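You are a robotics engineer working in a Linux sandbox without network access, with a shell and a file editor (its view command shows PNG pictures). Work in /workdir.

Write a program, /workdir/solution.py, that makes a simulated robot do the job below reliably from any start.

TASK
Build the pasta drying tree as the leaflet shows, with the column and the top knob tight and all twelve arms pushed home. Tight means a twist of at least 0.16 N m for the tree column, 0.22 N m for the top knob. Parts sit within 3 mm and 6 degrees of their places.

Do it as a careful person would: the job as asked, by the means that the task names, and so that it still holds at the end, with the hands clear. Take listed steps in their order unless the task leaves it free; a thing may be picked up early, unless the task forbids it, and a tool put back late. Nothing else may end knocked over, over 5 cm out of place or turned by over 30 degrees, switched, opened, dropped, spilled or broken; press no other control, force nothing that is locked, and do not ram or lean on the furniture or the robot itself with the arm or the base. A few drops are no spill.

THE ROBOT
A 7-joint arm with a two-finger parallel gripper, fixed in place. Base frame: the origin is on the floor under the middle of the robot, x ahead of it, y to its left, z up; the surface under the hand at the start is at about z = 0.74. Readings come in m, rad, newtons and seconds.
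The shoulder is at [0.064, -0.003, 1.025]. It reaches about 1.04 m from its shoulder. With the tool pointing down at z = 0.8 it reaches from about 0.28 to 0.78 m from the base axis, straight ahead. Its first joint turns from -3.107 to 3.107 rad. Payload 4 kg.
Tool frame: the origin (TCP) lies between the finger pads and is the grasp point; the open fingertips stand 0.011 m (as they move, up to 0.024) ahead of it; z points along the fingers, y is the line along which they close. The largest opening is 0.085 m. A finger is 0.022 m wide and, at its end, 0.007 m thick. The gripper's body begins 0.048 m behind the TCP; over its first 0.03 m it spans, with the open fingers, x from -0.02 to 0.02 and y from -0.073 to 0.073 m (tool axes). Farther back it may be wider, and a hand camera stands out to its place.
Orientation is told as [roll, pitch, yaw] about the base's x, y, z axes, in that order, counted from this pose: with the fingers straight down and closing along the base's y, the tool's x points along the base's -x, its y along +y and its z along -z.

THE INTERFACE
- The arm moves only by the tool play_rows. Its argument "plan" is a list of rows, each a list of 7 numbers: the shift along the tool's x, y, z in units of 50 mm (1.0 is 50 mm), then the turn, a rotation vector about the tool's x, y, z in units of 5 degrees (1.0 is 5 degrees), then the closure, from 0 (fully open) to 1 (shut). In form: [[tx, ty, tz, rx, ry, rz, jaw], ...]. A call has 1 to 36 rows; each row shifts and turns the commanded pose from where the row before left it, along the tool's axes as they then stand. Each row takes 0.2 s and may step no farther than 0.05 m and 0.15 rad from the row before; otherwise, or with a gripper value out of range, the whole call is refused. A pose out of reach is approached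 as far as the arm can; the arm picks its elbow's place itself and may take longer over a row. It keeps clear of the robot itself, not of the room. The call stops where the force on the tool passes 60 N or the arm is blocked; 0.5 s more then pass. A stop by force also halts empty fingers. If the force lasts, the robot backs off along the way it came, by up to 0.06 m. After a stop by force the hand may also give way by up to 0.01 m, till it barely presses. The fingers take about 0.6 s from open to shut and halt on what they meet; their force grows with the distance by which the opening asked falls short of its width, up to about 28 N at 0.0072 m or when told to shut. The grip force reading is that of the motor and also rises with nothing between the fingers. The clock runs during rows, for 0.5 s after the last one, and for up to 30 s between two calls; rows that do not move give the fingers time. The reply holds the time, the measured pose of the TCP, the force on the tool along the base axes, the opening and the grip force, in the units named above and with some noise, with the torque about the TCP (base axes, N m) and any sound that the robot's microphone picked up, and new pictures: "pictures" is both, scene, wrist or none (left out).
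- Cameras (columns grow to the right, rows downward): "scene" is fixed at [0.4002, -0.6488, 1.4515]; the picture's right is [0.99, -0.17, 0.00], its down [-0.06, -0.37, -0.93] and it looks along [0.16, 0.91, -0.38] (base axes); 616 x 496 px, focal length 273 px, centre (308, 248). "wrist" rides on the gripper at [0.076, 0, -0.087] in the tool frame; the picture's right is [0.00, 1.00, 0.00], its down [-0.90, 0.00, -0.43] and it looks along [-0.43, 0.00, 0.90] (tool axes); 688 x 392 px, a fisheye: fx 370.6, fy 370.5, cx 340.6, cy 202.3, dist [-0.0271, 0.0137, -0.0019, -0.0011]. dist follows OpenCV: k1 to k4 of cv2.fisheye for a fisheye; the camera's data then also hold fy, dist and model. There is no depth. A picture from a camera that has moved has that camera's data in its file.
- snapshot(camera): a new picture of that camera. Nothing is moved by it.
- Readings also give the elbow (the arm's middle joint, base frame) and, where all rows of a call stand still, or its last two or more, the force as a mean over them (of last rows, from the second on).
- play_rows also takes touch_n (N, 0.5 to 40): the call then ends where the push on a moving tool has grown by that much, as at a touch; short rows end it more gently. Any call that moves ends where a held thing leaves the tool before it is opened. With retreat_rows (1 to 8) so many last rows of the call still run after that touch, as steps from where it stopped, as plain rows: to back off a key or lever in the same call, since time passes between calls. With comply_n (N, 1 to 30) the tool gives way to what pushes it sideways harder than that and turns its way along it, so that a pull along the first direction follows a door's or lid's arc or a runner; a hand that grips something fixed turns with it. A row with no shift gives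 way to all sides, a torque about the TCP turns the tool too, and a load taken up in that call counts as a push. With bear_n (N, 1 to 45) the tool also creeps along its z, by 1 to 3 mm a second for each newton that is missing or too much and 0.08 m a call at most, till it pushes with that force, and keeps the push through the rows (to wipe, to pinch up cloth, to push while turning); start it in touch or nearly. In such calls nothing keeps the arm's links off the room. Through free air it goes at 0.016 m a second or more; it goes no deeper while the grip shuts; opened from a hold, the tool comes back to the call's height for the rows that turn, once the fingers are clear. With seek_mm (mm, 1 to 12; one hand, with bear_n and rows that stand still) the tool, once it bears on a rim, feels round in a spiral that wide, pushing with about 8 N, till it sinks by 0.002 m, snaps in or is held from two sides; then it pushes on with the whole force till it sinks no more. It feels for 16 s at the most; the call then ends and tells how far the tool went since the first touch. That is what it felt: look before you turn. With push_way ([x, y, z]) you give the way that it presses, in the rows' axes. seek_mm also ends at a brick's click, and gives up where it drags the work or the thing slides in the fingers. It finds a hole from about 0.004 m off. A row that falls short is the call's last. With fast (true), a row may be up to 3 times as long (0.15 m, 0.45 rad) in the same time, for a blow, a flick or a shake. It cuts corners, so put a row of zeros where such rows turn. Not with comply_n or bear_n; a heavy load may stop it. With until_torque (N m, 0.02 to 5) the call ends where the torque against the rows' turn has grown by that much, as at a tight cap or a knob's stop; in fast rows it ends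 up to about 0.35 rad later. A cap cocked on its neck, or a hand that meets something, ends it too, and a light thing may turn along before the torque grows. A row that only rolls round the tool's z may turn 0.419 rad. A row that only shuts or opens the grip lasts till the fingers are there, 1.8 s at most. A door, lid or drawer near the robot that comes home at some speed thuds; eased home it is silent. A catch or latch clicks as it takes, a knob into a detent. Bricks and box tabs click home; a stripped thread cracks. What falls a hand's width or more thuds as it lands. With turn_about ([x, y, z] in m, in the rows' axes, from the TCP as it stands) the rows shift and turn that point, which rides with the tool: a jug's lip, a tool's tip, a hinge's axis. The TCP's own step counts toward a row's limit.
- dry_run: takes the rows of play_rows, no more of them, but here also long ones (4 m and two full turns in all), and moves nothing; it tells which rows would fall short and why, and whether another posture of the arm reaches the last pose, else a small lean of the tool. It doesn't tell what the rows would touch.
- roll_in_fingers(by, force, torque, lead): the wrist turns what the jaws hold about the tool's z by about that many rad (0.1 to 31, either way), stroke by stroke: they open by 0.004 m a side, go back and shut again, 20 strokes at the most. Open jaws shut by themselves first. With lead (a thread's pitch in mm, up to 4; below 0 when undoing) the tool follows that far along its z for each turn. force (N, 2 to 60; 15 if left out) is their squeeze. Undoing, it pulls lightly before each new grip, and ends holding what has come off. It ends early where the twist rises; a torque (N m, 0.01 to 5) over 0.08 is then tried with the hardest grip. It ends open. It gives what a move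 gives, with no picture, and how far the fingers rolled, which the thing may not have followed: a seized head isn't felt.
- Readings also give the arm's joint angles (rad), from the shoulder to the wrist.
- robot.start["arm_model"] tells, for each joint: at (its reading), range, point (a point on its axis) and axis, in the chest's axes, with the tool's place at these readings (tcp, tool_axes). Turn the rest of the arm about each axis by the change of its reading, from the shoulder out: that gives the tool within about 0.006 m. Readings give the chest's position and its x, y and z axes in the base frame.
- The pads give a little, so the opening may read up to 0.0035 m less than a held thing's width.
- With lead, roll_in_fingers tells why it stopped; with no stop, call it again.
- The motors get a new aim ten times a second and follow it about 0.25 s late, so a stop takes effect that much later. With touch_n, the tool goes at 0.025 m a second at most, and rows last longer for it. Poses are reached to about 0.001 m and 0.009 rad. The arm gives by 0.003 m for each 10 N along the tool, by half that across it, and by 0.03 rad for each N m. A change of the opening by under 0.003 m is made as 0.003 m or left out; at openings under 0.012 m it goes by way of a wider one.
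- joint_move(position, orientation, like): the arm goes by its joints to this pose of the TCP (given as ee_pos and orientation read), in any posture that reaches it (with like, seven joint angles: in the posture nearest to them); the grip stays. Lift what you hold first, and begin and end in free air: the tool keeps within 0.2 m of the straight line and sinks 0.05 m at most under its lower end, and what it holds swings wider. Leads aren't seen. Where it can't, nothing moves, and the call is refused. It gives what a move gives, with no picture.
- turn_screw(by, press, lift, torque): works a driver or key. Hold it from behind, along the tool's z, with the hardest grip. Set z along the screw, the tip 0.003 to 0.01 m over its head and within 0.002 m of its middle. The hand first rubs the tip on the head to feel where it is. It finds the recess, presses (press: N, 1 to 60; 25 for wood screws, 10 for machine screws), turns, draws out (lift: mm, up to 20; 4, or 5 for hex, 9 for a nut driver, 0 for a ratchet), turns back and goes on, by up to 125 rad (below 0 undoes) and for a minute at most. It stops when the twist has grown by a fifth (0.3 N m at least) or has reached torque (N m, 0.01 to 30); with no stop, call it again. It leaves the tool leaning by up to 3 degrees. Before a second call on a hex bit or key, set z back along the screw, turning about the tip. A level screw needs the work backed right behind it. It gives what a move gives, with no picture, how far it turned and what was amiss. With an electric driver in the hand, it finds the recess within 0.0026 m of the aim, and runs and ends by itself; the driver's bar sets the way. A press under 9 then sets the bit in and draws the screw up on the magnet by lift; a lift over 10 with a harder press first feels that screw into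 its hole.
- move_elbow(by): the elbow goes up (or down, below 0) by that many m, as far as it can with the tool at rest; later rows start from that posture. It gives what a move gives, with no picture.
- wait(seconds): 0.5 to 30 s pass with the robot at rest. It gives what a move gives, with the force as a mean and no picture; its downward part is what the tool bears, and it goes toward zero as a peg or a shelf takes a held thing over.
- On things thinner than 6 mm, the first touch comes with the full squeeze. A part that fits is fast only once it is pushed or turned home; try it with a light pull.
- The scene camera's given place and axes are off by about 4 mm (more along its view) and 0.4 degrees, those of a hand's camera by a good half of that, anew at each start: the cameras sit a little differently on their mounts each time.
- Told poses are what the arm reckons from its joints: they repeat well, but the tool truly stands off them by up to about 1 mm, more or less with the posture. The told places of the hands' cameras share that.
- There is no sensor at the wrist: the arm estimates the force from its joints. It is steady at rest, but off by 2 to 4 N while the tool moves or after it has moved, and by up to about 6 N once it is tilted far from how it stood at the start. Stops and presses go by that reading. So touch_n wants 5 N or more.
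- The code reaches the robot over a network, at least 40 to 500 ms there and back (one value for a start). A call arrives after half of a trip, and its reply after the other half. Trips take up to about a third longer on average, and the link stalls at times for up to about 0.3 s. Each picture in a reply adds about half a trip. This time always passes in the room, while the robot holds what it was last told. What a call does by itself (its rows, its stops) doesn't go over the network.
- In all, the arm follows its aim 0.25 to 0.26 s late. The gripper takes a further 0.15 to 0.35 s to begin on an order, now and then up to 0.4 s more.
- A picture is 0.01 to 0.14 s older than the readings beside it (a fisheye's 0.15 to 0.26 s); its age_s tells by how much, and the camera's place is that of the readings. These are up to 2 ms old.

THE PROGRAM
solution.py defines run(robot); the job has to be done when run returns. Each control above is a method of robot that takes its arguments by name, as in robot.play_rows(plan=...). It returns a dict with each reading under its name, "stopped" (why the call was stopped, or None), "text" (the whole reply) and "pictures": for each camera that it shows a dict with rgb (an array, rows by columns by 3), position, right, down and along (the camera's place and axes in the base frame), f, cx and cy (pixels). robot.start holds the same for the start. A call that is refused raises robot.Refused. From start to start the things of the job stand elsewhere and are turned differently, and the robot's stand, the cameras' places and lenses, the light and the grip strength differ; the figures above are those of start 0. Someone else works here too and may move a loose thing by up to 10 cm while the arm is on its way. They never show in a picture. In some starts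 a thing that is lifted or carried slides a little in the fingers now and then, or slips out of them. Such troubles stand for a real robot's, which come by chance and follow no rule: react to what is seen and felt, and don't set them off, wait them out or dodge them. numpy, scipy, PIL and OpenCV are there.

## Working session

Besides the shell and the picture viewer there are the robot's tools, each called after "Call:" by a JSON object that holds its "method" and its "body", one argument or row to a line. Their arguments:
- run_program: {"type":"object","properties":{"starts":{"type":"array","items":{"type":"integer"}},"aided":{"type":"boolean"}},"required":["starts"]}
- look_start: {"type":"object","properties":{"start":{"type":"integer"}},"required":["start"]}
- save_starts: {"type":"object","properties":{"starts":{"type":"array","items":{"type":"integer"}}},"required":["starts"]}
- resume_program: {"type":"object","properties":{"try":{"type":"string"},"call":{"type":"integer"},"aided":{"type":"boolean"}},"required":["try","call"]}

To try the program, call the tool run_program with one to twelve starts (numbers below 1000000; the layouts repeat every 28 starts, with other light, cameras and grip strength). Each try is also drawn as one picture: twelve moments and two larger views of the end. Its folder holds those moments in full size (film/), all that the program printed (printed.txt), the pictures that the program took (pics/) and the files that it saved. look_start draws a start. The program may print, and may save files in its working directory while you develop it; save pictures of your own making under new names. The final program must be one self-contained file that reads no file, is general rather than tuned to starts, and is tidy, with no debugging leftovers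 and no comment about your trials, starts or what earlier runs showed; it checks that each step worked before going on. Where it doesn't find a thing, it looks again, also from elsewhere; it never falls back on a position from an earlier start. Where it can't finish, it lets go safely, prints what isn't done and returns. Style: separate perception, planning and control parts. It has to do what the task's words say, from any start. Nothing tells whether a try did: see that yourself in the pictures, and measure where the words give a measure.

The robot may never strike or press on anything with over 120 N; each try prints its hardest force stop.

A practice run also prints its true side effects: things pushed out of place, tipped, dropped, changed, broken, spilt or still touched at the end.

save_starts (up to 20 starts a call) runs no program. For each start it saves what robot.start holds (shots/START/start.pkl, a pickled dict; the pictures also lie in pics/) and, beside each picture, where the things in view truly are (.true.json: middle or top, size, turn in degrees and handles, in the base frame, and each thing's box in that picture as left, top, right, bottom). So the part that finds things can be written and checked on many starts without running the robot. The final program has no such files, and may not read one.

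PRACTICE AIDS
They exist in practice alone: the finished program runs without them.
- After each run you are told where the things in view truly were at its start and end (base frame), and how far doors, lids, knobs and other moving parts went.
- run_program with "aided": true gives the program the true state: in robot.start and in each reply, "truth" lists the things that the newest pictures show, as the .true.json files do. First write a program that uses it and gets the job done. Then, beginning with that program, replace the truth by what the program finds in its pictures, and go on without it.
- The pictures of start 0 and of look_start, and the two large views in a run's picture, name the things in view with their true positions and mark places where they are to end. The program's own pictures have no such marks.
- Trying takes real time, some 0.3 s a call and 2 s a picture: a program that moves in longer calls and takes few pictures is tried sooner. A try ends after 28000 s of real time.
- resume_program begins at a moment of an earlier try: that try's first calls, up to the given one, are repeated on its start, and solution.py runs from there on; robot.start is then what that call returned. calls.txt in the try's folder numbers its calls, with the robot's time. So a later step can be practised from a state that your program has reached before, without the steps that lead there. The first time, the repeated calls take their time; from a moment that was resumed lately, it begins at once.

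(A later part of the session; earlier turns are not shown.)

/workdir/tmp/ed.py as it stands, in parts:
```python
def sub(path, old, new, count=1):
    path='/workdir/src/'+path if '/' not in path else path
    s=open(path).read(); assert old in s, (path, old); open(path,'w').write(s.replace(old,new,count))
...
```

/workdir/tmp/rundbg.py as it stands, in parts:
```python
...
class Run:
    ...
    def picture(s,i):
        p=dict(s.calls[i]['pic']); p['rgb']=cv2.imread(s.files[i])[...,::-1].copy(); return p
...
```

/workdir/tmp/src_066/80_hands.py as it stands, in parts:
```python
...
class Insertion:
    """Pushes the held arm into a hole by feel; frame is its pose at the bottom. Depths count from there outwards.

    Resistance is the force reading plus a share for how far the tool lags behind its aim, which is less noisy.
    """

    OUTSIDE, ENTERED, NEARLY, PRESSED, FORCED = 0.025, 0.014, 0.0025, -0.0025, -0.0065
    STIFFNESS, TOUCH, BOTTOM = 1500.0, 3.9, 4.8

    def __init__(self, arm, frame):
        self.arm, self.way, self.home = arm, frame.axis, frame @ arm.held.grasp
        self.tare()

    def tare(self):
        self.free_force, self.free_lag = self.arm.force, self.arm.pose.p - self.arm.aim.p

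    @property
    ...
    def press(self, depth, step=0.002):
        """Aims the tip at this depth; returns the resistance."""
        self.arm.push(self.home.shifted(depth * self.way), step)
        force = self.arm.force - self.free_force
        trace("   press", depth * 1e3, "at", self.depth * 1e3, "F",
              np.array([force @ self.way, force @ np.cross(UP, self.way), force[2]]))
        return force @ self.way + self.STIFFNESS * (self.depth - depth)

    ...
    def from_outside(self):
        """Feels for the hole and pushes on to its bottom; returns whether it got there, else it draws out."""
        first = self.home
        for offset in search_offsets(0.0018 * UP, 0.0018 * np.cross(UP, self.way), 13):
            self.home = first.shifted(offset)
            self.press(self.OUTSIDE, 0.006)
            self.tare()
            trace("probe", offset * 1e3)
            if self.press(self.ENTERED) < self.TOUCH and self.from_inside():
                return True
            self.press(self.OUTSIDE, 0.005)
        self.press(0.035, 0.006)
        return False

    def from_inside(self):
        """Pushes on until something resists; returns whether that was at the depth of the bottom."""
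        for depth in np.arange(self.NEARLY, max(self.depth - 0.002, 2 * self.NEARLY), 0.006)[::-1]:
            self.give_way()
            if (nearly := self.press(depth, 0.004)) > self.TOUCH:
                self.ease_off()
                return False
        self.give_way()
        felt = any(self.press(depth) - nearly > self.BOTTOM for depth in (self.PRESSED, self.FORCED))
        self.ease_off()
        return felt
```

```bash
cd /workdir/runs; sed -n '495,545p' 068_start39/trace.txt | cut -c1-160; sed -n 28,50p 068_start39/trace.txt | cut -c1-160; sed -n 343,362p 068_start501/trace.txt | cut -c1-160; grep -E "^(63[89]|64[0-5]|66[89]|67[0-4])" 068_start39/calls.txt | cut -c1-260; ls 068_start39; cat ../tmp/rundbg.py
```

```text
[627 1772s c148]    press 2.50 at 2.62 F [ 0.1  0.9 -2.9]
[628 1774s c148]    press -2.50 at -0.96 F [ 3.1  0.4 -1.9]
[629 1775s c148]    press -1.46 at -0.86 F [ 1.3  0.2 -3. ]
[632 1780s c148]    hanging 0.97 -1.33 3.60 -0.57
[632 1780s c148] STEP fitting arm 4 of the top hub
[632 1780s c148] pick arm -0.84 lean 1.37 [21.7  0.  84.9]
[639 1795s c150] refit arm 1.00 [-0.6 -1.5  0. ] [0.4441 0.6505 0.746 ]
[639 1795s c150]    anew -0.83 44.00 lean 1.37 [21.7  0.  84.9]
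[644 1806s c150] TROUBLE the fingers closed to 0 mm and not on the arm
[664 1848s c154]    sighted tree 0.86 [-0.1  1.3 -1. ]
[664 1848s c154]    sighted tree 0.86 [-0.3  2.1 -1. ]
[664 1848s c154] tree [0.1169 0.2229 0.    ] [0.3796 0.4058 0.74  ]
[664 1848s c154]    yaw -38.22 0.01 0.79
[664 1848s c154]    yaw -35.30 0.02 35.35
[664 1848s c154]    yaw 0.63 0.29 9.80
[664 1848s c154] stock a0.98
[664 1848s c154] pick arm -0.08 lean 1.37 [21.7  0.  84.9]
[668 1866s c163] refit arm 1.00 [-0.4 -2.8  0. ] [0.4529 0.6518 0.746 ]
[668 1866s c163]    anew -0.07 35.00 lean 1.37 [21.7  0.  84.9]
[673 1876s c163] TROUBLE the fingers closed to 0 mm and not on the arm
[693 1917s c166]    sighted tree 0.77 [ 0.   1.5 -1.1]
[693 1917s c166]    sighted tree 0.85 [-0.1  1.9 -1.2]
[693 1917s c166] tree [-0.007   0.1254  0.    ] [0.3796 0.4059 0.74  ]
[693 1917s c166]    yaw -31.91 0.01 7.10
[693 1917s c166]    yaw -32.50 0.00 38.15
[693 1917s c166]    yaw -0.74 0.33 9.06
[693 1917s c166] stock a0.94
[693 1917s c166] pick arm 0.06 lean 1.37 [21.7  0.  84.9]
[697 1935s c174] refit arm 1.00 [-1.9 -2.7  0. ] [0.4446 0.6555 0.746 ]
[697 1935s c174]    anew 0.07 26.00 lean 1.37 [21.7  0.  84.9]
[702 1944s c174]    sitting 0 [100. 100.] [-0.2 -0.4 -0.8]
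[702 1944s c174] held arm 0.70 1.00 foot [0.8 0.4 0.4] tip -0.10 11.50
[704 1951s c175]    sitting 0 [100.   98.5] [-1.1  0.1 -0.1]
[704 1951s c175] held arm 0.92 0.99 foot [-0.1 -0.1  1.1] tip -0.70 11.50
[704 1951s c175]    sighted tree 0.81 [ 0.7  1.2 -0.8]
[704 1951s c175]    hole 0.52 0.03 1.00 -0.80
[708 1959s c175]    sighted tree 0.80 [-0.4  0.9 -0.5]
[708 1959s c175]    sighted tree 0.83 [-0.3  0.6 -0.1]
[708 1959s c175] tree [0.0701 0.3743 0.    ] [0.3794 0.4057 0.74  ]
[708 1959s c175]    yaw -28.04 0.00 10.97
[708 1959s c175]    yaw 42.93 0.00 23.58
[708 1959s c175]    yaw 0.47 0.18 9.54
[711 1970s c176]    press 25.00 at 25.32 F [1.7 0.7 1. ]
[711 1970s c176] probe [0. 0. 0.]
[712 1973s c176]    press 14.00 at 14.68 F [ 1.6  0.9 -0.4]
[713 1974s c176]    press 8.50 at 8.20 F [ 0.2  0.2 -1.4]
[714 1976s c176]    press 2.50 at 1.94 F [ 0.5 -0.1 -2.1]
[715 1977s c176]    press -2.50 at -1.25 F [ 3.7  0.6 -2.1]
[716 1978s c176]    press -1.75 at -1.25 F [ 3.6  0.5 -2. ]
[717 1980s c176]    press -1.75 at -1.25 F [ 3.8  0.6 -2. ]
[718 1981s c176]    press -1.75 at -1.25 F [ 3.8  0.5 -2. ]
[81 362s c53] tree [-0.1053 -0.0044  0.    ] [0.3794 0.4061 0.74  ]
[81 362s c53] STEP fitting the bottom hub
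[81 362s c53] pick hub 1.05 lean 0.80 [ 7.9  0.  25.8]
[83 373s c60]    sighted hub 0.79 [-0.2  2.  -0.5]
[83 373s c60] refit hub 0.84 [0.1004 0.1826 0.    ] [0.2909 0.2797 0.754 ]
[83 373s c60]    anew 1.05 78.00 lean 0.80 [ 7.9  0.  25.8]
[83 373s c60]    yaw -20.36 0.40 39.64
[88 383s c60] TROUBLE the fingers closed to 0 mm and not on the hub
[108 424s c63]    sighted tree 0.87 [ 0.4 -0.1 -0.1]
[108 424s c63]    sighted tree 0.84 [-0.2 -0.   0.3]
[108 424s c63] tree [-0.3778  0.2537  0.    ] [0.379  0.4063 0.74  ]
[108 424s c63] stock h1.00 h1.00 h0.99 s0.91 s0.90 s0.89 k1.00 a0.98 a0.98 a0.97 a0.95 a0.94 a0.93 a0.93 a0.92 a0.91 a0.90 a0.90 a0.86
[108 424s c63] pick hub 1.04 lean 0.80 [ 7.9  0.  25.8]
[110 456s c86]    sighted hub 0.61 [ 0.3  2.5 -0.9]
[110 456s c86] refit hub 0.99 [0.0022 0.235  0.    ] [0.2623 0.3447 0.754 ]
[110 456s c86]    anew 1.05 78.00 lean 0.80 [ 7.9  0.  25.8]
[110 456s c86]    yaw -36.12 0.42 38.88
[117 472s c87] held hub 0.40 0.65 foot [-0.6  0.7  3. ] tip 1.05 55.60
[117 472s c87]    sighted rod 0.81 [ 0.4  0.  -1.5]
[119 475s c87] peck [0. 0. 0.] -3.14 [-0.1  2.3  3.6]
[122 480s c87] peck [ 1.7 -0.4  0. ] -15.01 [0.4 1.9 4.8]
[123 488s c87] rest -1.39 [0.4 2.4 1.5]
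[127 494s c87]    sighted hub 0.60 [-0.   2.4 -0.5]
[471 1404s c96]    hanging 0.69 -0.18 3.49 -0.52
[471 1404s c96] STEP fitting arm 3 of the middle hub
[471 1404s c96] pick arm 1.55 lean 1.37 [21.7  0.  84.9]
[475 1413s c97] refit arm 1.00 [-1.9 -0.1  0. ] [0.5015 0.0125 0.746 ]
[475 1413s c97]    anew 1.55 26.00 lean 1.37 [21.7  0.  84.9]
[480 1422s c97] TROUBLE the fingers closed to 0 mm and not on the arm
[500 1466s c99]    sighted tree 0.67 [-0.9  1.5  0.2]
[500 1466s c99]    sighted tree 0.69 [0.2 0.2 0. ]
[500 1466s c99] tree [-0.1609 -0.8124  0.    ] [0.2638 0.3715 0.74  ]
[500 1466s c99]    yaw -39.15 0.01 72.32
[500 1466s c99]    yaw 1.30 0.47 51.94
[500 1466s c99]    yaw -1.05 0.45 80.06
[500 1466s c99] stock a0.98 a0.98 a0.97 a0.96 a0.95 a0.95
[500 1466s c99] pick arm 1.60 lean 1.37 [17.2  0.  84.9]
[504 1480s c107] refit arm 0.83 [-1.7 -0.7  0. ] [0.6323 0.2445 0.762 ]
[504 1480s c107]    anew 1.60 26.00 lean 1.37 [17.2  0.  84.9]
[509 1490s c107]    sitting 0 [100. 100. 100.] [0.5 0.8 0.3]
[509 1490s c107] held arm 0.85 1.00 foot [ 0.2  0.8 -0.5] tip -0.27 11.60
[511 1498s c109]    sitting 0 [ 86.7  76.6 100. ] [ 0.2 -0.6 -0.4]
[511 1498s c109] held arm 0.69 0.82 foot [-0.4 -0.6 -0.1] tip -0.26 11.60
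638 1794.0 s play_rows
639 1795.1 s play_rows
640 1797.4 s play_rows
641 1799.6 s play_rows
642 1801.6 s play_rows
643 1803.4 s play_rows
644 1805.5 s play_rows
645 1814.1 s play_rows
668 1866.0 s play_rows
669 1868.3 s play_rows
670 1870.6 s play_rows
671 1872.5 s play_rows
672 1874.3 s play_rows
673 1876.4 s play_rows
674 1881.2 s play_rows
calls.pkl
calls.txt
film
film.png
pics
printed.txt
solution.py
states.pkl
trace.txt
import sys; sys.path.insert(0,'/workdir/tmp')
import pickle, io, glob
import lib
from lib import *
from dbg import canvas, dots, draw, crop, mont
np.set_printoptions(precision=4,suppress=True,linewidth=200)
class _U(pickle.Unpickler):
    def persistent_load(s,pid): return getattr(lib,pid[1])
def thaw(b): return None if b is None else _U(io.BytesIO(b)).load()
def stream(f):
    out=[]
    try:
        with open(f,'rb') as h:
            while True: out.append(pickle.load(h))
    except (EOFError,FileNotFoundError): pass
    return out
class Run:
    def __init__(s,name):
        s.dir=sorted(glob.glob(f'/workdir/runs/{name}*'))[0]
        s.calls={c['i']:c for c in stream(s.dir+'/calls.pkl')}
        s.states=stream(s.dir+'/states.pkl')
        s.pics=[i for i,c in s.calls.items() if c['pic']]
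        s.files=dict(zip(s.pics,sorted(glob.glob(s.dir+'/pics/*_wrist.png'),key=lambda f:int(f.split('/')[-1].split('_')[0]))[1:]))
    def pose(s,i):
        r=s.calls[i]['r']; return Pose(np.array(r['ee_pos']),Rotation.from_euler('xyz',r['orientation']).as_matrix()@TOOL_DOWN)
    def state(s,i):
        c=s.calls.get(i)
        if c and c.get('state'): return thaw(c['state'])
        return thaw([b for k,_,b in s.states if k<=i][-1])
    def picture(s,i):
        p=dict(s.calls[i]['pic']); p['rgb']=cv2.imread(s.files[i])[...,::-1].copy(); return p
    def view(s,i,camera=None):
        return View(camera or s.state(i)['camera'],s.picture(i),s.calls[i]['r']['width'])
    def truth(s,i,name=''):
        return [t for t in s.calls[i]['r'].get('truth',[]) if name in t['name']]
    def arm(s,i):
        st=s.state(i); a=Arm.__new__(Arm); a.kin=st['kin']; a.closure=st['closure']; a.read(s.calls[i]['r']); a.aim=a.pose; return a
```

```bash
cd /workdir/tmp; cat > v39.py <<'E'
from rundbg import *
r=Run('068_start39')
ims=[]
for i in (636,639,666,668,695,697):
    j=max(p for p in r.pics if p<=i)
    im=r.picture(j)['rgb'].copy(); cv2.putText(im,str(j),(5,20),0,0.7,(255,0,0),2); ims.append(im)
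m=np.vstack([np.hstack(ims[k:k+2]) for k in (0,2,4)])
cv2.imwrite('v39.png',m[...,::-1])
for i in list(range(639,646))+list(range(668,675))+list(range(697,702)):
    c=r.calls[i]['r']; print(i,np.round(c['ee_pos'],4),np.round(c['orientation'],2),np.round(c['force'],1),c['width'],c['stopped'])
E
python3 v39.py; cat ../src/50*.py | sed -n 1,260p
```

```text
639 [0.4311 0.6331 0.847 ] [ 0.1   0.2  -1.74] [1.6 1.3 2.8] 0.0444 None
640 [0.4375 0.6411 0.7962] [ 0.1   0.2  -1.73] [-1.1  1.5  2.7] 0.0444 None
641 [0.4414 0.6463 0.7682] [ 0.1   0.2  -1.73] [-0.1  2.7  3.2] 0.0444 None
642 [0.4415 0.6488 0.7761] [ 0.11  0.21 -1.73] [-0.7  0.2  7.4] 0.0 None
643 [0.4417 0.6486 0.7754] [ 0.11  0.21 -1.73] [0.  1.2 2.1] 0.0259 None
644 [0.4341 0.6371 0.8164] [ 0.1   0.2  -1.73] [-0.5  2.7 -0.1] 0.0259 None
645 [-0.055   0.3725  1.1203] [ 0.   -0.   -3.04] [0.7 1.7 2.3] 0.0851 None
668 [0.4354 0.6408 0.8459] [ 0.1   0.2  -2.01] [-1.3  2.5  1.7] 0.0357 None
669 [0.4437 0.6444 0.7959] [ 0.1   0.2  -2.01] [-0.6  0.9  0.6] 0.0357 None
670 [0.4493 0.6478 0.7684] [ 0.1   0.2  -2.01] [-0.3  0.4  2.4] 0.0357 None
671 [0.4502 0.651  0.7763] [ 0.1   0.21 -2.01] [-1.   0.3  8.3] 0.0 None
672 [0.45   0.6508 0.7764] [ 0.1   0.21 -2.01] [-1.8 -0.1  0.8] 0.0259 None
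673 [0.4398 0.6416 0.8162] [ 0.1   0.2  -2.01] [ 0.8  2.2 -0.1] 0.0259 None
674 [0.0474 0.5243 1.1206] [-0.    0.    3.02] [-0.1  2.   2.4] 0.0851 None
697 [0.4296 0.6418 0.8448] [ 0.1   0.2  -1.89] [-1.2  1.4  2. ] 0.0262 None
698 [0.4363 0.6477 0.7961] [ 0.1   0.2  -1.89] [-1.6  0.5  2.1] 0.0262 None
699 [0.4405 0.6511 0.7676] [ 0.1   0.2  -1.89] [-2.   1.   3.3] 0.0262 None
700 [0.4404 0.6512 0.7679] [ 0.1  0.2 -1.9] [-2.2  0.6  3.1] 0.0115 None
701 [0.4403 0.6513 0.8286] [ 0.1  0.2 -1.9] [-0.6  0.5  0.6] 0.0115 None
# ======================================================================================
# Planning: grasps
# ======================================================================================

def grasp(kind, lean, out, level, camera_high=False):
    """The tool's pose in a part's frame, with the wrist leaning from the part's z towards its x.

    The middle of the fingertips stands at x = out and z = level.
    """
    axes = tool_axes(0.0, lean) @ about(2, np.pi * camera_high)
    return holding(fingertip_reach(kind.grip_width) * UP, (out, 0, level), axes)


def arm_grasps():
    """Grasps across an arm; the best are near its middle and let the hand camera see its tip."""
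    for tilt, level, bite, high in itertools.product(
            (-0.6, -0.45, -0.3, -0.2, -0.1, 0.0, 0.15, 0.3, 0.45, 0.6), (0.08, 0.095, 0.11, 0.125, 0.145),
            (0.0045, 0.009), (True, False)):
        pose = grasp(ARM, np.pi / 2 + tilt, PAD_WIDTH / 2 * abs(np.sin(tilt)) - bite, level, high)
        to_tip = pose.inverse().p - CAMERA_PLACE
        blind = not 0 < np.arctan2(-to_tip[0], to_tip[2]) < CAMERA_REACH
        yield pose, 0.8 * abs(tilt + 0.2) + 4 * (level - 0.08) + 0.5 * blind + 0.1 * (not high) + 0.05 * (bite < 0.005)


def column_grasps():
    for lean, level in itertools.product((0.7, 0.85, 1.05, 1.3), (0.055, 0.07)):
        yield grasp(COLUMN, lean, -0.009, level), 0.3 * abs(lean - 0.85) + 3 * abs(level - 0.07)


def knob_grasps():
    """Grasps of the knob's ball; the ones from the neck's side serve to turn over a knob that rests on its ball."""
    for lean, high in itertools.product((0.0, 0.25, 0.5, 0.8, 1.1, 2.2, 2.45), (False, True)):
        level = KNOB_CENTRE - 0.012 * np.cos(lean) + 0.003 * np.sin(lean)
        yield grasp(KNOB, lean, -0.008 * np.sin(lean), level, high), 0.5 * lean + 0.05 * high


def ring_grasps(kind):
    """Grasps of a hub or spacer; leaning ones keep the gripper's body off the rod."""
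    for lean, depth, high in itertools.product((0.0, 0.35, 0.65, 0.8, 0.95), (0.009, 0.004), (False, True)):
        pose = grasp(kind, lean, -depth * np.sin(lean), 0.004 + PAD_WIDTH / 2 * np.sin(lean), high)
        yield pose, 0.5 * abs(lean - 0.8) + 0.1 * (depth < 0.005) + 0.3 * high


@functools.cache
def grasp_choices(kind):
    """A stack of grasps for this kind of part, and how much each is disliked."""
    makers = {ARM: arm_grasps, COLUMN: column_grasps, KNOB: knob_grasps}
    poses, costs = zip(*(makers[kind]() if kind in makers else ring_grasps(kind)))
    grasps, body = stack(poses), body_spheres(kind.grip_width)
    free = clearance(carried(grasps, body), body[:, 3], [Part(kind, upright(np.zeros(3)))]) > 0.002
    return grasps[free], np.array(costs)[free]


def open_width(kind, swivel=0.0):
    """The opening with which the fingers come up to a part, which may lie askew between them."""
    return kind.grip_width + (0.014 if kind is ARM else 0.022) + 0.03 * abs(swivel)


def swivelled(tools, angle):
    """The tool poses turned about the vertical through the shut fingertips."""
    turn, tip = about(2, angle), fingertip_reach(ARM.grip_width) * tools.axis
    return Pose(tools.p + tip - tip @ turn.T, turn @ tools.R)


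def turned_frames(pose, rolls):
    """The pose turned about its z: all round if it stands, else by the rolls from x up."""
    if abs(pose.axis[2]) > 0.7:
        return pose @ spin(np.radians(np.arange(0, 360, 15)))
    return Pose(pose.p, axes_along(pose.axis)) @ spin(np.pi + np.array(rolls))


@dataclass
class Target:
    """A place for a part: its pose there, and the straight way in as the shift back out."""
    pose: Pose
    way_out: np.ndarray
    keyed: bool = False     # only quarter turns about its z are alike


@dataclass
class Pick:
    part: Part
    frame: Pose             # the part's pose once it is held, turned or reversed so that the grasp applies
    grasp: Pose
    opening: float
    score: float

    @property
    def tool(self):
        return self.frame @ self.grasp

    def spun(self, turn):
        """The same pick with the part's frame turned about its z."""
        return replace(self, frame=self.frame @ spin(turn), grasp=spin(-turn) @ self.grasp)


@dataclass
class Held:
    """A part in the hand, with the tool's pose in its frame."""
    kind: Kind
    grasp: Pose

    def part(self, tool):
        return Part(self.kind, tool @ self.grasp.inverse())

    def spheres(self):
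        return self.part(upright(np.zeros(3))).spheres()


class GraspPlanner:
    """Rates tool poses: an ease of 1 is comfortable, one of 0 or less is not possible."""

    BACK_OFF, LIFT, RETREAT, GOOD_PICK = 0.08, 0.06, 0.05, 1.3
    PICK_ROLLS = (0, -0.1, 0.1, -0.2, 0.2, -0.4, 0.4)
    PLACE_ROLLS = (0, -0.25, 0.25, -0.5, 0.5, -0.8, 0.8)
    SWIVELS = (-0.3, 0.3, -0.6, 0.6)

    def __init__(self, kinematics, scene):
        self.kin, self.scene = kinematics, scene

    def ease(self, stations, without=()):
        """The least ease over the stations, which are pairs of a stack of poses and an opening."""
        shape = stations[0][0].p.shape[:-1]
        flat = [Pose(poses.p.reshape(-1, 3), np.broadcast_to(poses.R, shape + (3, 3)).reshape(-1, 3, 3))
                for poses, _ in stations]
        postures = [self.kin.inverse(poses) for poses in flat]
        ease = np.minimum(1, np.min([self.kin.margin(q) for q in postures], 0) / 0.25)
        ease[(np.ptp([q[:, 5] for q in postures], axis=0) > np.pi) | (flat[0].axis[:, 2] > 0)] = -1
        grounds, uprights = self.scene.grounds(), self.scene.uprights(*without)
        for poses, q, (_, opening) in zip(flat, postures, stations):
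            alive = np.flatnonzero(ease > 0)
            if len(alive):
                fingers = finger_spheres(opening)
                pts = carried(poses[alive], fingers)
                ease[alive] = np.min([
                    ease[alive],
                    (clearance(pts, fingers[:, 3], grounds) - 0.0005) / 0.001,
                    (clearance(pts, fingers[:, 3], uprights) - 0.001) / 0.005,
                    (self.kin.gaps(q[alive], body_spheres(opening), grounds + uprights) - 0.003) / 0.012], 0)
        return ease.reshape(shape)

    def pick_ease(self, part, poses, swivel=0.0):
        wide, shut = open_width(part.kind, swivel), part.kind.grip_width
        return self.ease([(poses, shut), (poses, wide), (poses.advanced(-0.03), wide),
                          (poses.advanced(-self.BACK_OFF), wide), (poses.shifted(self.LIFT * UP), shut)], [part])

    def place_ease(self, kind, target, poses):
        wide, shut = open_width(kind), kind.grip_width
        ease = self.ease([(poses, wide), (poses.shifted(target.way_out), shut),
                          (poses.shifted(target.way_out / 2), shut), (poses.advanced(-self.RETREAT), wide)])
        spheres = Part(kind, target.pose.shifted(target.way_out)).spheres()
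        room = clearance(spheres[None, :, :3], spheres[:, 3], self.scene.fixtures())[0]
        return np.minimum(ease, (room - 0.003) / 0.02)

    def placing_table(self, kind, targets, among=slice(None)):
        """For each grasp the ease of the best target; a keyed part may turn out to have any yaw."""
        grasps, best = grasp_choices(kind)[0][among], []
        for target in targets:
            ease = self.place_ease(kind, target, turned_frames(target.pose, self.PLACE_ROLLS)[None] @ grasps[:, None])
            best.append(ease.reshape(len(ease), 4, -1).max(1).min(1) if target.keyed else ease.max(1))
        return np.max(best, 0)

    @staticmethod
    def pick_frames(part, rolls):
        """All the poses of a loose part that are alike."""
        ends = [part.pose] + ([part.reversed()] if part.kind.reversible and not part.standing else [])
        return stack([frame for end in ends for frame in turned_frames(end, rolls)])

    def best_pick(self, part, placing, posture):
        """The best pick of the part, given the ease of placing it with each grasp; or None.

        An arm that cannot be taken as it lies is taken askew, so that the closing fingers swivel it.
        """
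        pick = self.swivelling_pick(part, placing, posture, 0.0)
        if pick or part.kind is not ARM:
            return pick
        picks = [self.swivelling_pick(part, placing, posture, swivel) for swivel in self.SWIVELS]
        return max(filter(None, picks), key=lambda pick: pick.score, default=None)

    def swivelling_pick(self, part, placing, posture, swivel):
        square = np.abs(grasp_choices(part.kind)[0].axis[:, 2]) < 0.22     # else the fingers ride over it
        useful = np.flatnonzero((placing > 0) & (square | (swivel == 0)))
        if not len(useful):
            return None
        grasps, costs = (values[useful, None] for values in grasp_choices(part.kind))
        straight = self.pick_frames(part, self.PICK_ROLLS)[None] @ grasps
        poses = swivelled(straight, swivel)
        ease, later, roll = self.pick_ease(part, poses, swivel), placing[useful, None], self.kin.inverse(poses)[..., 5]
        for angle in (swivel / 2, swivel) if swivel else ():
            ease[self.room(part, swivelled(straight, angle) @ grasps.inverse()) < 0] = -1
        score = np.minimum(ease, later) + 0.3 * (ease + later) - costs - 1.5 * abs(swivel)
        score -= 0.01 * np.abs(roll - posture[5]) + 0.5 * np.abs(poses.R[..., 2, 1])
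        best = np.unravel_index(np.argmax(np.where(ease > 0, score, -np.inf)), score.shape)
        if ease[best] <= 0:
            return None
        hold = grasps[best[0], 0]
        return Pick(part, poses[best] @ hold.inverse(), hold, open_width(part.kind, swivel), float(score[best]))

    def room(self, part, frames):
        """How much room the loose part would have in these poses."""
        spheres = Part(part.kind, upright(np.zeros(3))).spheres()
        pts = carried(frames, spheres).reshape(-1, len(spheres), 3) + 0.002 * UP
        room = clearance(pts, spheres[:, 3], self.scene.obstacles(part)[1:] + [self.scene.near_edge()])
        return room.reshape(frames.p.shape[:-1])

    def any_pick(self, part):
        """The best pick of the part, whatever is to be done with it; or None."""
        return self.best_pick(part, np.ones(len(grasp_choices(part.kind)[1])), np.zeros(6))

    def cornered(self, part):
        """Whether the part could not be picked up even if all other loose parts were gone."""
        return GraspPlanner(self.kin, replace(self.scene, loose=[])).any_pick(part) is None

    def next_pick(self, kind, placing, posture):
        """The pick to do next: an easy one of a part that was seen well; the tree's surroundings first."""
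        def appeal(part):
            from_tree = level_distance(part.middle, self.scene.base.middle)
            return 2 * min(self.scene.trust(part), 0.6) - 3 * min(from_tree, 0.36) - 3 * self.covered(part)

        best, best_merit = None, -np.inf
        for part in sorted(self.scene.of_kind(kind), key=appeal, reverse=True):
            if appeal(part) + self.GOOD_PICK <= best_merit:
                break
            pick = self.best_pick(part, placing, posture)
            if pick and (merit := appeal(part) + min(pick.score, self.GOOD_PICK)) > best_merit:
                best, best_merit = pick, merit
        return best

    def covered(self, part):
        """Whether another loose part lies across this one."""
        spheres = part.spheres()
        others = [other for other in self.scene.loose if other is not part and other.middle[2] > part.middle[2]]
        return clearance(spheres[None, :, :3] + 0.012 * UP, spheres[:, 3], others)[0] < -0.003

    def placings(self, held, targets, posture):
        """Pairs of a target and the pose in which the held part can be brought there, best first."""
        options = []
        for target in targets:
            quarters = target.pose @ spin(np.arange(4) * np.pi / 2)
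            frames = quarters if target.keyed else turned_frames(target.pose, self.PLACE_ROLLS)
            poses = frames @ held.grasp
            ease = self.place_ease(held.kind, target, poses)
            score = ease - 0.02 * np.abs(self.kin.inverse(poses)[:, 5] - posture[5]) - 0.6 * (1 + poses.axis[:, 2])
            options += [(score[i], target, frames[i]) for i in np.flatnonzero(ease > 0)]
        return [option[1:] for option in sorted(options, key=lambda option: -option[0])]

    def mounted_grip(self, part, grasps, costs, posture, turn=0.0):
        """The best frame and grasp for taking hold of a mounted part and turning it by this angle."""
        frames, holds = turned_frames(part.pose, self.PLACE_ROLLS)[None], grasps[:, None]
        stations = [((frames @ spin(angle) @ holds).advanced(back), open_width(part.kind))
                    for angle in {0.0, turn / 2, turn} for back in (0, -self.RETREAT)]
        ease, poses = self.ease(stations, [part]), frames @ holds
        score = ease - 0.03 * np.abs(self.kin.inverse(poses)[..., 5] - posture[5]) - np.array(costs)[:, None]
        score -= 0.0 if part.standing else 0.5 * np.abs(self.PLACE_ROLLS)
        hold, frame = np.unravel_index(np.argmax(np.where(ease > 0, score, -np.inf)), ease.shape)
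        if ease[hold, frame] <= 0:
            raise NoWay(f"there is no room to take hold of the {part.kind.name}")
        return frames[0, frame], grasps[hold]

    def free_places(self, kind, near, on_side=False):
```

View /workdir/tmp/v39.png

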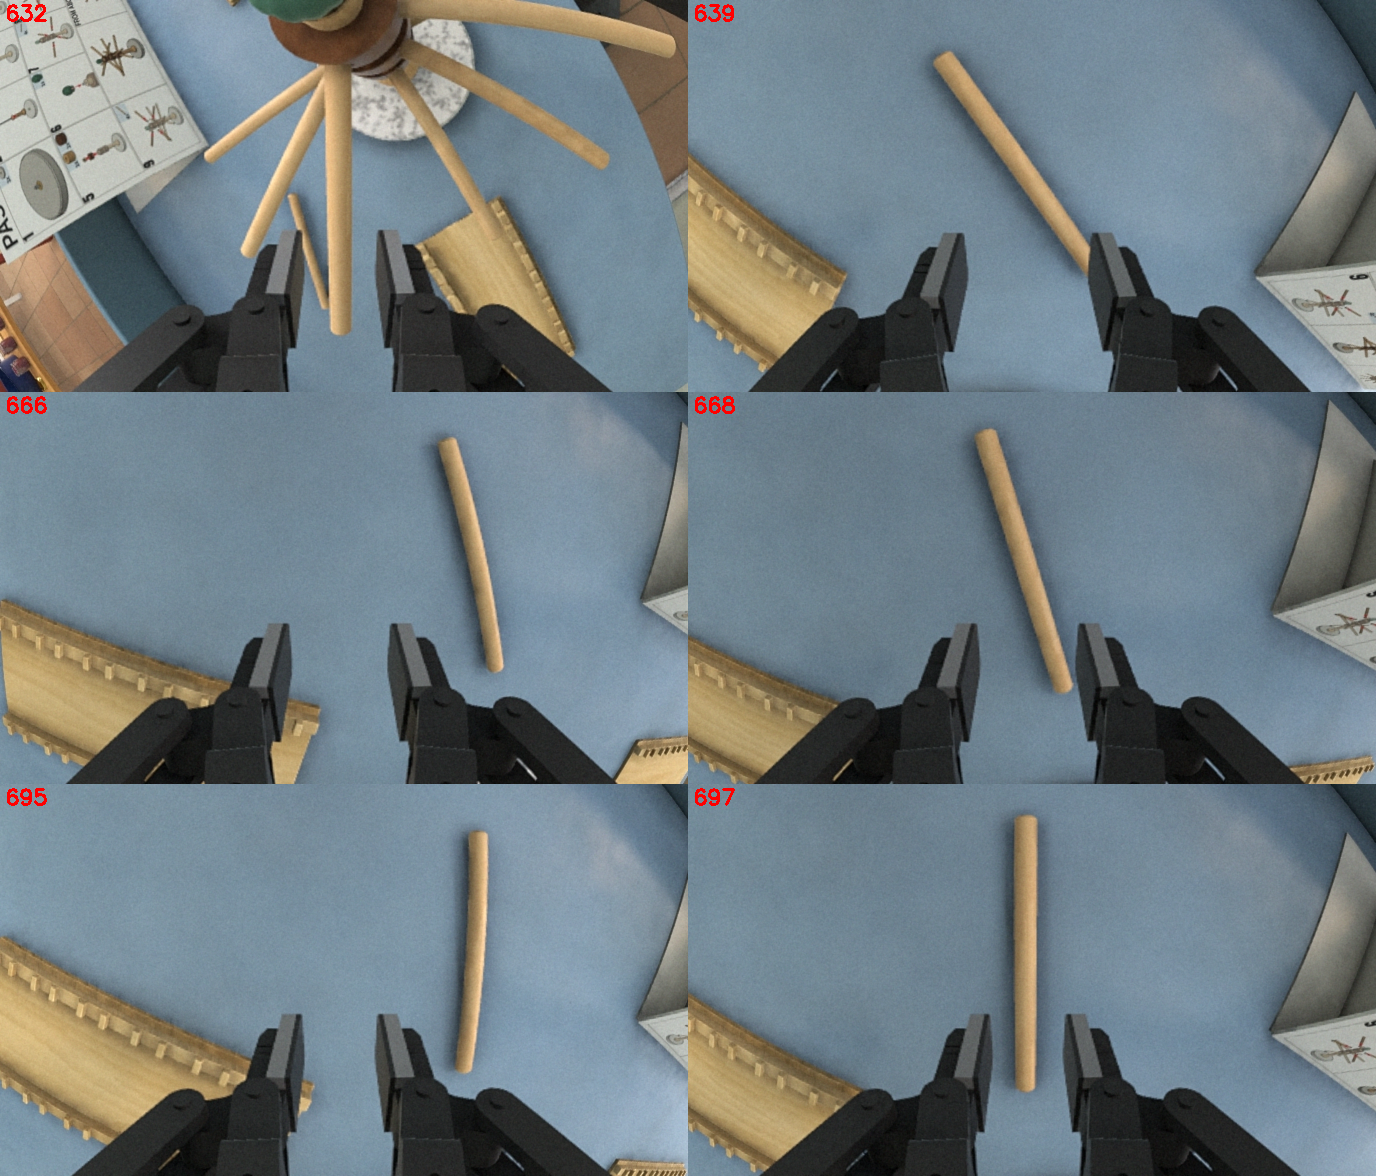

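```bash
cd /workdir && cp -r src tmp/src_068 && cd tmp && python3 - <<'E'
from ed import *
f='../src/80_hands.py'
import inspect; print(inspect.getsource(sub))
E
```

```text
def sub(path, old, new, count=1):
    path='/workdir/src/'+path if '/' not in path else path
    s=open(path).read(); assert old in s, (path, old); open(path,'w').write(s.replace(old,new,count))
```

```bash
cd /workdir/tmp && python3 - <<'E'
from ed import *
f='80_hands.py'
sub(f,"""    STIFFNESS, TOUCH, BOTTOM = 1500.0, 3.9, 4.8
""","""    STIFFNESS = 1500.0
    BIAS, TOUCH, RUBBING, BOTTOM = 2.5, 3.9, 5.8, 4.8
""")
sub(f,"if self.press(self.ENTERED) < self.TOUCH and self.from_inside():","if self.press(self.ENTERED) < self.RUBBING and self.from_inside():")
sub(f,'''"""Pushes on until something resists; returns whether that was at the depth of the bottom."""''','''"""Pushes on until something does more than rub; returns whether that was at the depth of the bottom."""''')
sub(f,"2 * self.NEARLY), 0.006)[::-1]:","2 * self.NEARLY), 0.0045)[::-1]:")
sub(f,"if (nearly := self.press(depth, 0.004)) > self.TOUCH:","if (nearly := self.press(depth, 0.004)) > self.RUBBING:")
sub(f,"felt = any(self.press(depth) - nearly > self.BOTTOM for depth","felt = any(self.press(depth) > min(nearly, self.BIAS) + self.BOTTOM for depth")
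E
cd .. && ./build.sh && tail -32 src/80_hands.py
```

```text
        """Takes the push off: a tree that is let go while it is tipped flings the arm out."""
        for _ in range(5):
            if self.press(self.depth - 0.0005) < self.TOUCH:
                break

    def from_outside(self):
        """Feels for the hole and pushes on to its bottom; returns whether it got there, else it draws out."""
        first = self.home
        for offset in search_offsets(0.0018 * UP, 0.0018 * np.cross(UP, self.way), 13):
            self.home = first.shifted(offset)
            self.press(self.OUTSIDE, 0.006)
            self.tare()
            trace("probe", offset * 1e3)
            if self.press(self.ENTERED) < self.RUBBING and self.from_inside():
                return True
            self.press(self.OUTSIDE, 0.005)
        self.press(0.035, 0.006)
        return False

    def from_inside(self):
        """Pushes on until something does more than rub; returns whether that was at the depth of the bottom."""
        for depth in np.arange(self.NEARLY, max(self.depth - 0.002, 2 * self.NEARLY), 0.0045)[::-1]:
            self.give_way()
            if (nearly := self.press(depth, 0.004)) > self.RUBBING:
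                self.ease_off()
                return False
        self.give_way()
        felt = any(self.press(depth) > min(nearly, self.BIAS) + self.BOTTOM for depth in (self.PRESSED, self.FORCED))
        self.ease_off()
        return felt
```

Call:
{"method": "run_program", "body": {
  "starts": [610,611,612,613,614,615]
}}

```text
start 610: the program ran to its end; ended at 1468 s after 547 calls; force stops 0; side effects: none; picture: runs/069_start610/film.png
truly, at the start (base frame, m): marble base middle [0.389, 0.347, 0.759], turned -48.0 degrees; arm hub middle [0.093, 0.548, 0.754], turned -60.0 degrees; tree spacer middle [0.523, 0.418, 0.75], turned -42.0 degrees; drying arm middle [0.159, 0.674, 0.762], turned 53.0 degrees; drying arm middle [0.142, 0.774, 0.746], turned -137.0 degrees; drying arm middle [0.228, 0.622, 0.762], turned 53.0 degrees; drying arm middle [0.263, 0.595, 0.762], turned 53.0 degrees; arm hub middle [0.299, 0.229, 0.754], turned -33.0 degrees; tree spacer middle [0.569, 0.059, 0.75], turned 148.0 degrees; drying arm middle [0.296, 0.57, 0.762], turned 53.0 degrees; drying arm middle [0.484, 0.541, 0.746], turned 7.0 degrees; drying arm middle [0.709, -0.03, 0.746], turned 67.0 degrees; drying arm middle [0.619, 0.355, 0.746], turned 156.0 degrees; arm hub middle [0.193, 0.385, 0.754], turned 121.0 degrees; tree spacer middle [0.494, 0.037, 0.75], turned 119.0 degrees; drying arm middle [0.69, 0.372, 0.746], turned -46.0 degrees
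truly, at the end (base frame, m): marble base middle [0.39, 0.347, 0.759], turned -48.0 degrees; arm hub middle [0.39, 0.347, 0.994], turned -87.0 degrees; drying arm middle [0.433, 0.425, 0.941], turned -120.0 degrees; drying arm middle [0.3, 0.345, 0.989], turned -179.0 degrees; drying arm middle [0.31, 0.388, 0.941], turned -27.0 degrees; drying arm middle [0.437, 0.27, 0.894], turned -58.0 degrees; arm hub middle [0.39, 0.346, 0.898], turned -58.0 degrees; tree spacer middle [0.389, 0.347, 1.018], turned 180.0 degrees; drying arm middle [0.465, 0.394, 0.893], turned 32.0 degrees; drying arm middle [0.313, 0.299, 0.893], turned 32.0 degrees; drying arm middle [0.346, 0.269, 0.941], turned -120.0 degrees; drying arm middle [0.395, 0.258, 0.991], turned -86.0 degrees; arm hub middle [0.39, 0.347, 0.946], turned -118.0 degrees; drying arm middle [0.479, 0.35, 0.99], turned -178.0 degrees; drying arm middle [0.346, 0.424, 0.894], turned -61.0 degrees; drying arm middle [0.389, 0.436, 0.989], turned -90.0 degrees
Trouble while fitting arm 2 of the middle hub: the arm has shifted in the fingers.
Trouble while fitting arm 2 of the top hub: the arm has shifted in the fingers.
Trouble while fitting arm 4 of the top hub: the arm has shifted in the fingers.
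The tree is built.

start 611: the program ran to its end; ended at 1640 s after 590 calls; force stops 0; side effects: none; picture: runs/069_start611/film.png
truly, at the start (base frame, m): marble base middle [0.439, 0.228, 0.759], turned 44.0 degrees; arm hub middle [0.028, 0.549, 0.754], turned 53.0 degrees; tree spacer middle [0.331, 0.292, 0.75], turned 178.0 degrees; drying arm middle [0.081, 0.62, 0.746], turned -56.0 degrees; drying arm middle [0.405, 0.637, 0.746], turned -36.0 degrees; drying arm middle [0.127, 0.736, 0.746], turned 69.0 degrees; drying arm middle [0.24, 0.4, 0.746], turned -180.0 degrees; arm hub middle [0.109, 0.484, 0.754], turned -148.0 degrees; tree spacer middle [0.553, 0.039, 0.75], turned 161.0 degrees; drying arm middle [0.333, 0.542, 0.762], turned 39.0 degrees; drying arm middle [0.361, 0.509, 0.762], turned 39.0 degrees; drying arm middle [0.649, 0.22, 0.752], turned 137.0 degrees; drying arm middle [0.549, 0.416, 0.746], turned -149.0 degrees; arm hub middle [0.464, 0.44, 0.754], turned -18.0 degrees; tree spacer middle [0.599, 0.106, 0.75], turned -156.0 degrees; drying arm middle [0.868, 0.081, 0.746], turned -149.0 degrees
truly, at the end (base frame, m): marble base middle [0.44, 0.227, 0.759], turned 43.0 degrees; arm hub middle [0.44, 0.227, 0.946], turned 122.0 degrees; drying arm middle [0.364, 0.179, 0.941], turned -147.0 degrees; drying arm middle [0.488, 0.152, 0.941], turned -57.0 degrees; drying arm middle [0.482, 0.305, 0.991], turned -119.0 degrees; drying arm middle [0.529, 0.228, 0.893], turned 179.0 degrees; arm hub middle [0.439, 0.227, 0.994], turned 153.0 degrees; tree spacer middle [0.44, 0.227, 1.018], turned -166.0 degrees; drying arm middle [0.447, 0.139, 0.894], turned -85.0 degrees; drying arm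 middle [0.432, 0.317, 0.894], turned 96.0 degrees; drying arm middle [0.35, 0.226, 0.893], turned -179.0 degrees; drying arm middle [0.514, 0.277, 0.941], turned -145.0 degrees; arm hub middle [0.439, 0.228, 0.898], turned 92.0 degrees; tree spacer middle [0.44, 0.227, 0.97], turned -139.0 degrees; drying arm middle [0.399, 0.147, 0.991], turned -117.0 degrees; drying arm middle [0.36, 0.267, 0.991], turned -27.0 degrees
Trouble while fitting the middle hub: the hub is no longer where it was seen.
Trouble while fitting arm 1 of the top hub: the arm has shifted in the fingers.
The tree is built.

start 612: the program ran to its end; ended at 1454 s after 563 calls; force stops 0; side effects: none; picture: runs/069_start612/film.png
truly, at the start (base frame, m): marble base middle [0.436, -0.039, 0.759], turned -86.0 degrees; arm hub middle [0.319, 0.29, 0.754], turned 24.0 degrees; tree spacer middle [0.291, -0.077, 0.75], turned 163.0 degrees; drying arm middle [0.289, 0.471, 0.746], turned 131.0 degrees; drying arm middle [0.498, 0.447, 0.746], turned 38.0 degrees; drying arm middle [0.391, 0.357, 0.746], turned 94.0 degrees; drying arm middle [0.5, 0.235, 0.761], turned 7.0 degrees; arm hub middle [0.297, 0.116, 0.754], turned 134.0 degrees; tree spacer middle [0.265, -0.189, 0.75], turned 2.0 degrees; drying arm middle [0.666, 0.141, 0.746], turned -179.0 degrees; drying arm middle [0.633, 0.269, 0.746], turned -81.0 degrees; drying arm middle [0.314, -0.201, 0.746], turned -93.0 degrees; drying arm middle [0.594, -0.291, 0.759], turned 3.0 degrees; arm hub middle [0.418, 0.097, 0.754], turned 174.0 degrees; tree spacer middle [0.274, -0.029, 0.75], turned 178.0 degrees; drying arm middle [0.595, -0.475, 0.746], turned -13.0 degrees
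truly, at the end (base frame, m): marble base middle [0.436, -0.04, 0.759], turned -86.0 degrees; arm hub middle [0.436, -0.04, 0.994], turned -28.0 degrees; drying arm middle [0.391, 0.037, 0.943], turned 120.0 degrees; drying arm middle [0.513, -0.085, 0.99], turned -31.0 degrees; drying arm middle [0.511, 0.007, 0.941], turned 32.0 degrees; drying arm middle [0.43, 0.049, 0.893], turned 94.0 degrees; arm hub middle [0.436, -0.04, 0.946], turned 31.0 degrees; tree spacer middle [0.436, -0.04, 1.018], turned 49.0 degrees; drying arm middle [0.346, -0.038, 0.895], turned -1.0 degrees; drying arm middle [0.481, 0.037, 0.99], turned 59.0 degrees; drying arm middle [0.437, -0.129, 0.893], turned -89.0 degrees; drying arm middle [0.357, -0.084, 0.941], turned 28.0 degrees; arm hub middle [0.436, -0.04, 0.898], turned -179.0 degrees; drying arm middle [0.48, -0.118, 0.941], turned 119.0 degrees; drying arm middle [0.357, 0.001, 0.99], turned -27.0 degrees; drying arm middle [0.525, -0.034, 0.894], turned 4.0 degrees
Trouble while fitting the top spacer: the fingers closed to 0 mm and not on the spacer.
The tree is built.

start 613: the program ran to its end; ended at 1494 s after 544 calls; force stops 0; side effects: none; picture: runs/069_start613/film.png
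truly, at the start (base frame, m): marble base middle [0.264, 0.373, 0.759], turned 27.0 degrees; arm hub middle [0.185, 0.845, 0.754], turned 106.0 degrees; tree spacer middle [0.49, 0.091, 0.75], turned -137.0 degrees; drying arm middle [-0.005, 0.722, 0.746], turned 20.0 degrees; drying arm middle [0.152, 0.718, 0.762], turned 45.0 degrees; drying arm middle [0.383, 0.656, 0.746], turned -135.0 degrees; drying arm middle [0.116, 0.585, 0.746], turned 147.0 degrees; arm hub middle [0.045, 0.504, 0.754], turned -154.0 degrees; tree spacer middle [0.388, 0.177, 0.75], turned -21.0 degrees; drying arm middle [0.44, 0.595, 0.746], turned 33.0 degrees; drying arm middle [0.53, 0.491, 0.746], turned -47.0 degrees; drying arm middle [0.51, 0.343, 0.746], turned 32.0 degrees; drying arm middle [0.608, 0.367, 0.76], turned -134.0 degrees; arm hub middle [-0.018, 0.563, 0.754], turned -131.0 degrees; tree spacer middle [0.348, 0.131, 0.75], turned 84.0 degrees; drying arm middle [0.633, 0.245, 0.762], turned 44.0 degrees
truly, at the end (base frame, m): marble base middle [0.264, 0.373, 0.759], turned 27.0 degrees; arm hub middle [0.264, 0.373, 0.994], turned 79.0 degrees; tree spacer middle [0.264, 0.373, 1.018], turned -93.0 degrees; drying arm middle [0.197, 0.432, 0.941], turned -41.0 degrees; drying arm middle [0.176, 0.388, 0.989], turned -9.0 degrees; drying arm middle [0.295, 0.289, 0.893], turned -70.0 degrees; drying arm middle [0.234, 0.457, 0.894], turned 110.0 degrees; arm hub middle [0.264, 0.373, 0.898], turned -72.0 degrees; drying arm middle [0.178, 0.348, 0.894], turned 15.0 degrees; drying arm middle [0.351, 0.396, 0.893], turned -166.0 degrees; drying arm middle [0.352, 0.355, 0.991], turned -11.0 degrees; drying arm middle [0.248, 0.285, 0.991], turned -100.0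 degrees; arm hub middle [0.264, 0.373, 0.946], turned -131.0 degrees; drying arm middle [0.281, 0.46, 0.991], turned 79.0 degrees; drying arm middle [0.332, 0.315, 0.943], turned -40.0 degrees; drying arm middle [0.206, 0.305, 0.941], turned 49.0 degrees
Trouble while fitting the middle hub: the fingers closed to 0 mm and not on the hub.
The tree is built.

start 614: the program ran to its end; ended at 2731 s after 1213 calls; force stops 0; side effects: sk arm1 on the floor; picture: runs/069_start614/film.png
truly, at the start (base frame, m): marble base middle [0.414, 0.371, 0.759], turned -45.0 degrees; arm hub middle [-0.048, 0.627, 0.754], turned 151.0 degrees; tree spacer middle [0.377, 0.189, 0.75], turned -112.0 degrees; drying arm middle [0.108, 0.769, 0.746], turned 19.0 degrees; drying arm middle [0.414, 0.665, 0.746], turned -130.0 degrees; drying arm middle [0.228, 0.475, 0.746], turned -9.0 degrees; drying arm middle [0.175, 0.648, 0.752], turned -57.0 degrees; arm hub middle [0.066, 0.543, 0.754], turned 94.0 degrees; tree spacer middle [0.59, 0.034, 0.75], turned 6.0 degrees; drying arm middle [0.284, 0.303, 0.746], turned 153.0 degrees; drying arm middle [0.451, 0.542, 0.746], turned 109.0 degrees; drying arm middle [0.596, 0.3, 0.749], turned 81.0 degrees; drying arm middle [0.649, 0.224, 0.762], turned 53.0 degrees; arm hub middle [0.152, 0.409, 0.754], turned -134.0 degrees; tree spacer middle [0.512, 0.236, 0.75], turned -32.0 degrees; drying arm middle [0.701, -0.045, 0.746], turned -172.0 degrees
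truly, at the end (base frame, m): marble base middle [0.437, 0.404, 0.759], turned -84.0 degrees; arm hub middle [0.437, 0.404, 0.946], turned -65.0 degrees; drying arm middle [0.356, 0.367, 0.943], turned 25.0 degrees; drying arm middle [0.473, 0.322, 0.941], turned -67.0 degrees; drying arm middle [0.509, 0.35, 0.989], turned -37.0 degrees; arm hub middle [0.437, 0.404, 0.994], turned 143.0 degrees; tree spacer middle [0.437, 0.404, 1.018], turned 15.0 degrees; drying arm middle [0.429, 0.314, 0.893], turned 85.0 degrees; drying arm middle [0.349, 0.415, 0.895], turned 173.0 degrees; drying arm middle [0.445, 0.494, 0.893], turned 85.0 degrees; drying arm middle [0.489, 0.477, 0.989], turned -125.0 degrees; arm hub middle [0.437, 0.404, 0.898], turned 174.0 degrees; drying arm middle [0.401, 0.486, 0.943], turned -66.0 degrees; drying arm middle [0.527, 0.398, 0.893], turned -4.0 degrees; drying arm middle [0.518, 0.443, 0.941], turned -154.0 degrees; drying arm middle [0.959, 0.116, 0.746], turned -50.0 degrees
Trouble while fitting arm 3 of the top hub: the arm has left the fingers.
Trouble while fitting arm 3 of the top hub: the arm has shifted in the fingers.
Trouble while fitting arm 3 of the top hub: the arm has left the fingers.
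Trouble while checking that all arms are home: no arm is seen where it can be picked up.
Trouble while checking that all arms are home: the arm has left the fingers.
Trouble while checking that all arms are home: the arm does not go into its hole.
Trouble while checking that all arms are home: the arm cannot be brought to its place as it is held.
Trouble while checking that all arms are home: the arm has shifted in the fingers.
Trouble while checking that all arms are home: there is no room to look from.
Trouble while checking that all arms are home: there is no room to look from.
Trouble while checking that all arms are home: there is no room to look from.
Trouble while checking that all arms are home: there is no room to look from.
Trouble while checking that all arms are home: there is no room to look from.
Not done: checking that all arms are home.

start 615: the program ran to its end; ended at 1608 s after 579 calls; force stops 0; side effects: none; picture: runs/069_start615/film.png
truly, at the start (base frame, m): marble base middle [0.492, 0.329, 0.759], turned -122.0 degrees; arm hub middle [0.112, 0.477, 0.754], turned 115.0 degrees; tree spacer middle [0.597, -0.127, 0.75], turned 92.0 degrees; drying arm middle [0.21, 0.58, 0.762], turned 73.0 degrees; drying arm middle [0.147, 0.669, 0.746], turned -170.0 degrees; drying arm middle [0.307, 0.66, 0.756], turned -109.0 degrees; drying arm middle [0.335, 0.542, 0.762], turned 73.0 degrees; arm hub middle [0.009, 0.599, 0.754], turned -142.0 degrees; tree spacer middle [0.634, 0.035, 0.75], turned 52.0 degrees; drying arm middle [0.268, 0.385, 0.746], turned 130.0 degrees; drying arm middle [0.448, 0.54, 0.759], turned 87.0 degrees; drying arm middle [0.587, 0.214, 0.746], turned 16.0 degrees; drying arm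 middle [0.827, 0.191, 0.746], turned 132.0 degrees; arm hub middle [0.41, 0.159, 0.754], turned 3.0 degrees; tree spacer middle [0.636, -0.041, 0.75], turned 3.0 degrees; drying arm middle [0.723, 0.286, 0.746], turned -157.0 degrees
truly, at the end (base frame, m): marble base middle [0.492, 0.327, 0.759], turned -124.0 degrees; arm hub middle [0.491, 0.326, 0.946], turned -117.0 degrees; tree spacer middle [0.492, 0.326, 1.018], turned 140.0 degrees; drying arm middle [0.41, 0.363, 0.941], turned 157.0 degrees; drying arm middle [0.572, 0.287, 0.943], turned 154.0 degrees; drying arm middle [0.403, 0.321, 0.989], turned -176.0 degrees; drying arm middle [0.417, 0.277, 0.894], turned -147.0 degrees; arm hub middle [0.492, 0.327, 0.994], turned 4.0 degrees; drying arm middle [0.446, 0.403, 0.893], turned 121.0 degrees; drying arm middle [0.487, 0.416, 0.991], turned 93.0 degrees; drying arm middle [0.541, 0.252, 0.893], turned -57.0 degrees; drying arm middle [0.581, 0.335, 0.989], turned 6.0 degrees; arm hub middle [0.492, 0.327, 0.898], turned -57.0 degrees; drying arm middle [0.452, 0.246, 0.941], turned -116.0 degrees; drying arm middle [0.568, 0.373, 0.894], turned 31.0 degrees; drying arm middle [0.532, 0.406, 0.941], turned -117.0 degrees
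Trouble while fitting the middle hub: the fingers met something on their way to a part.
Trouble while fitting arm 4 of the top hub: the arm has shifted in the fingers.
The tree is built.
```

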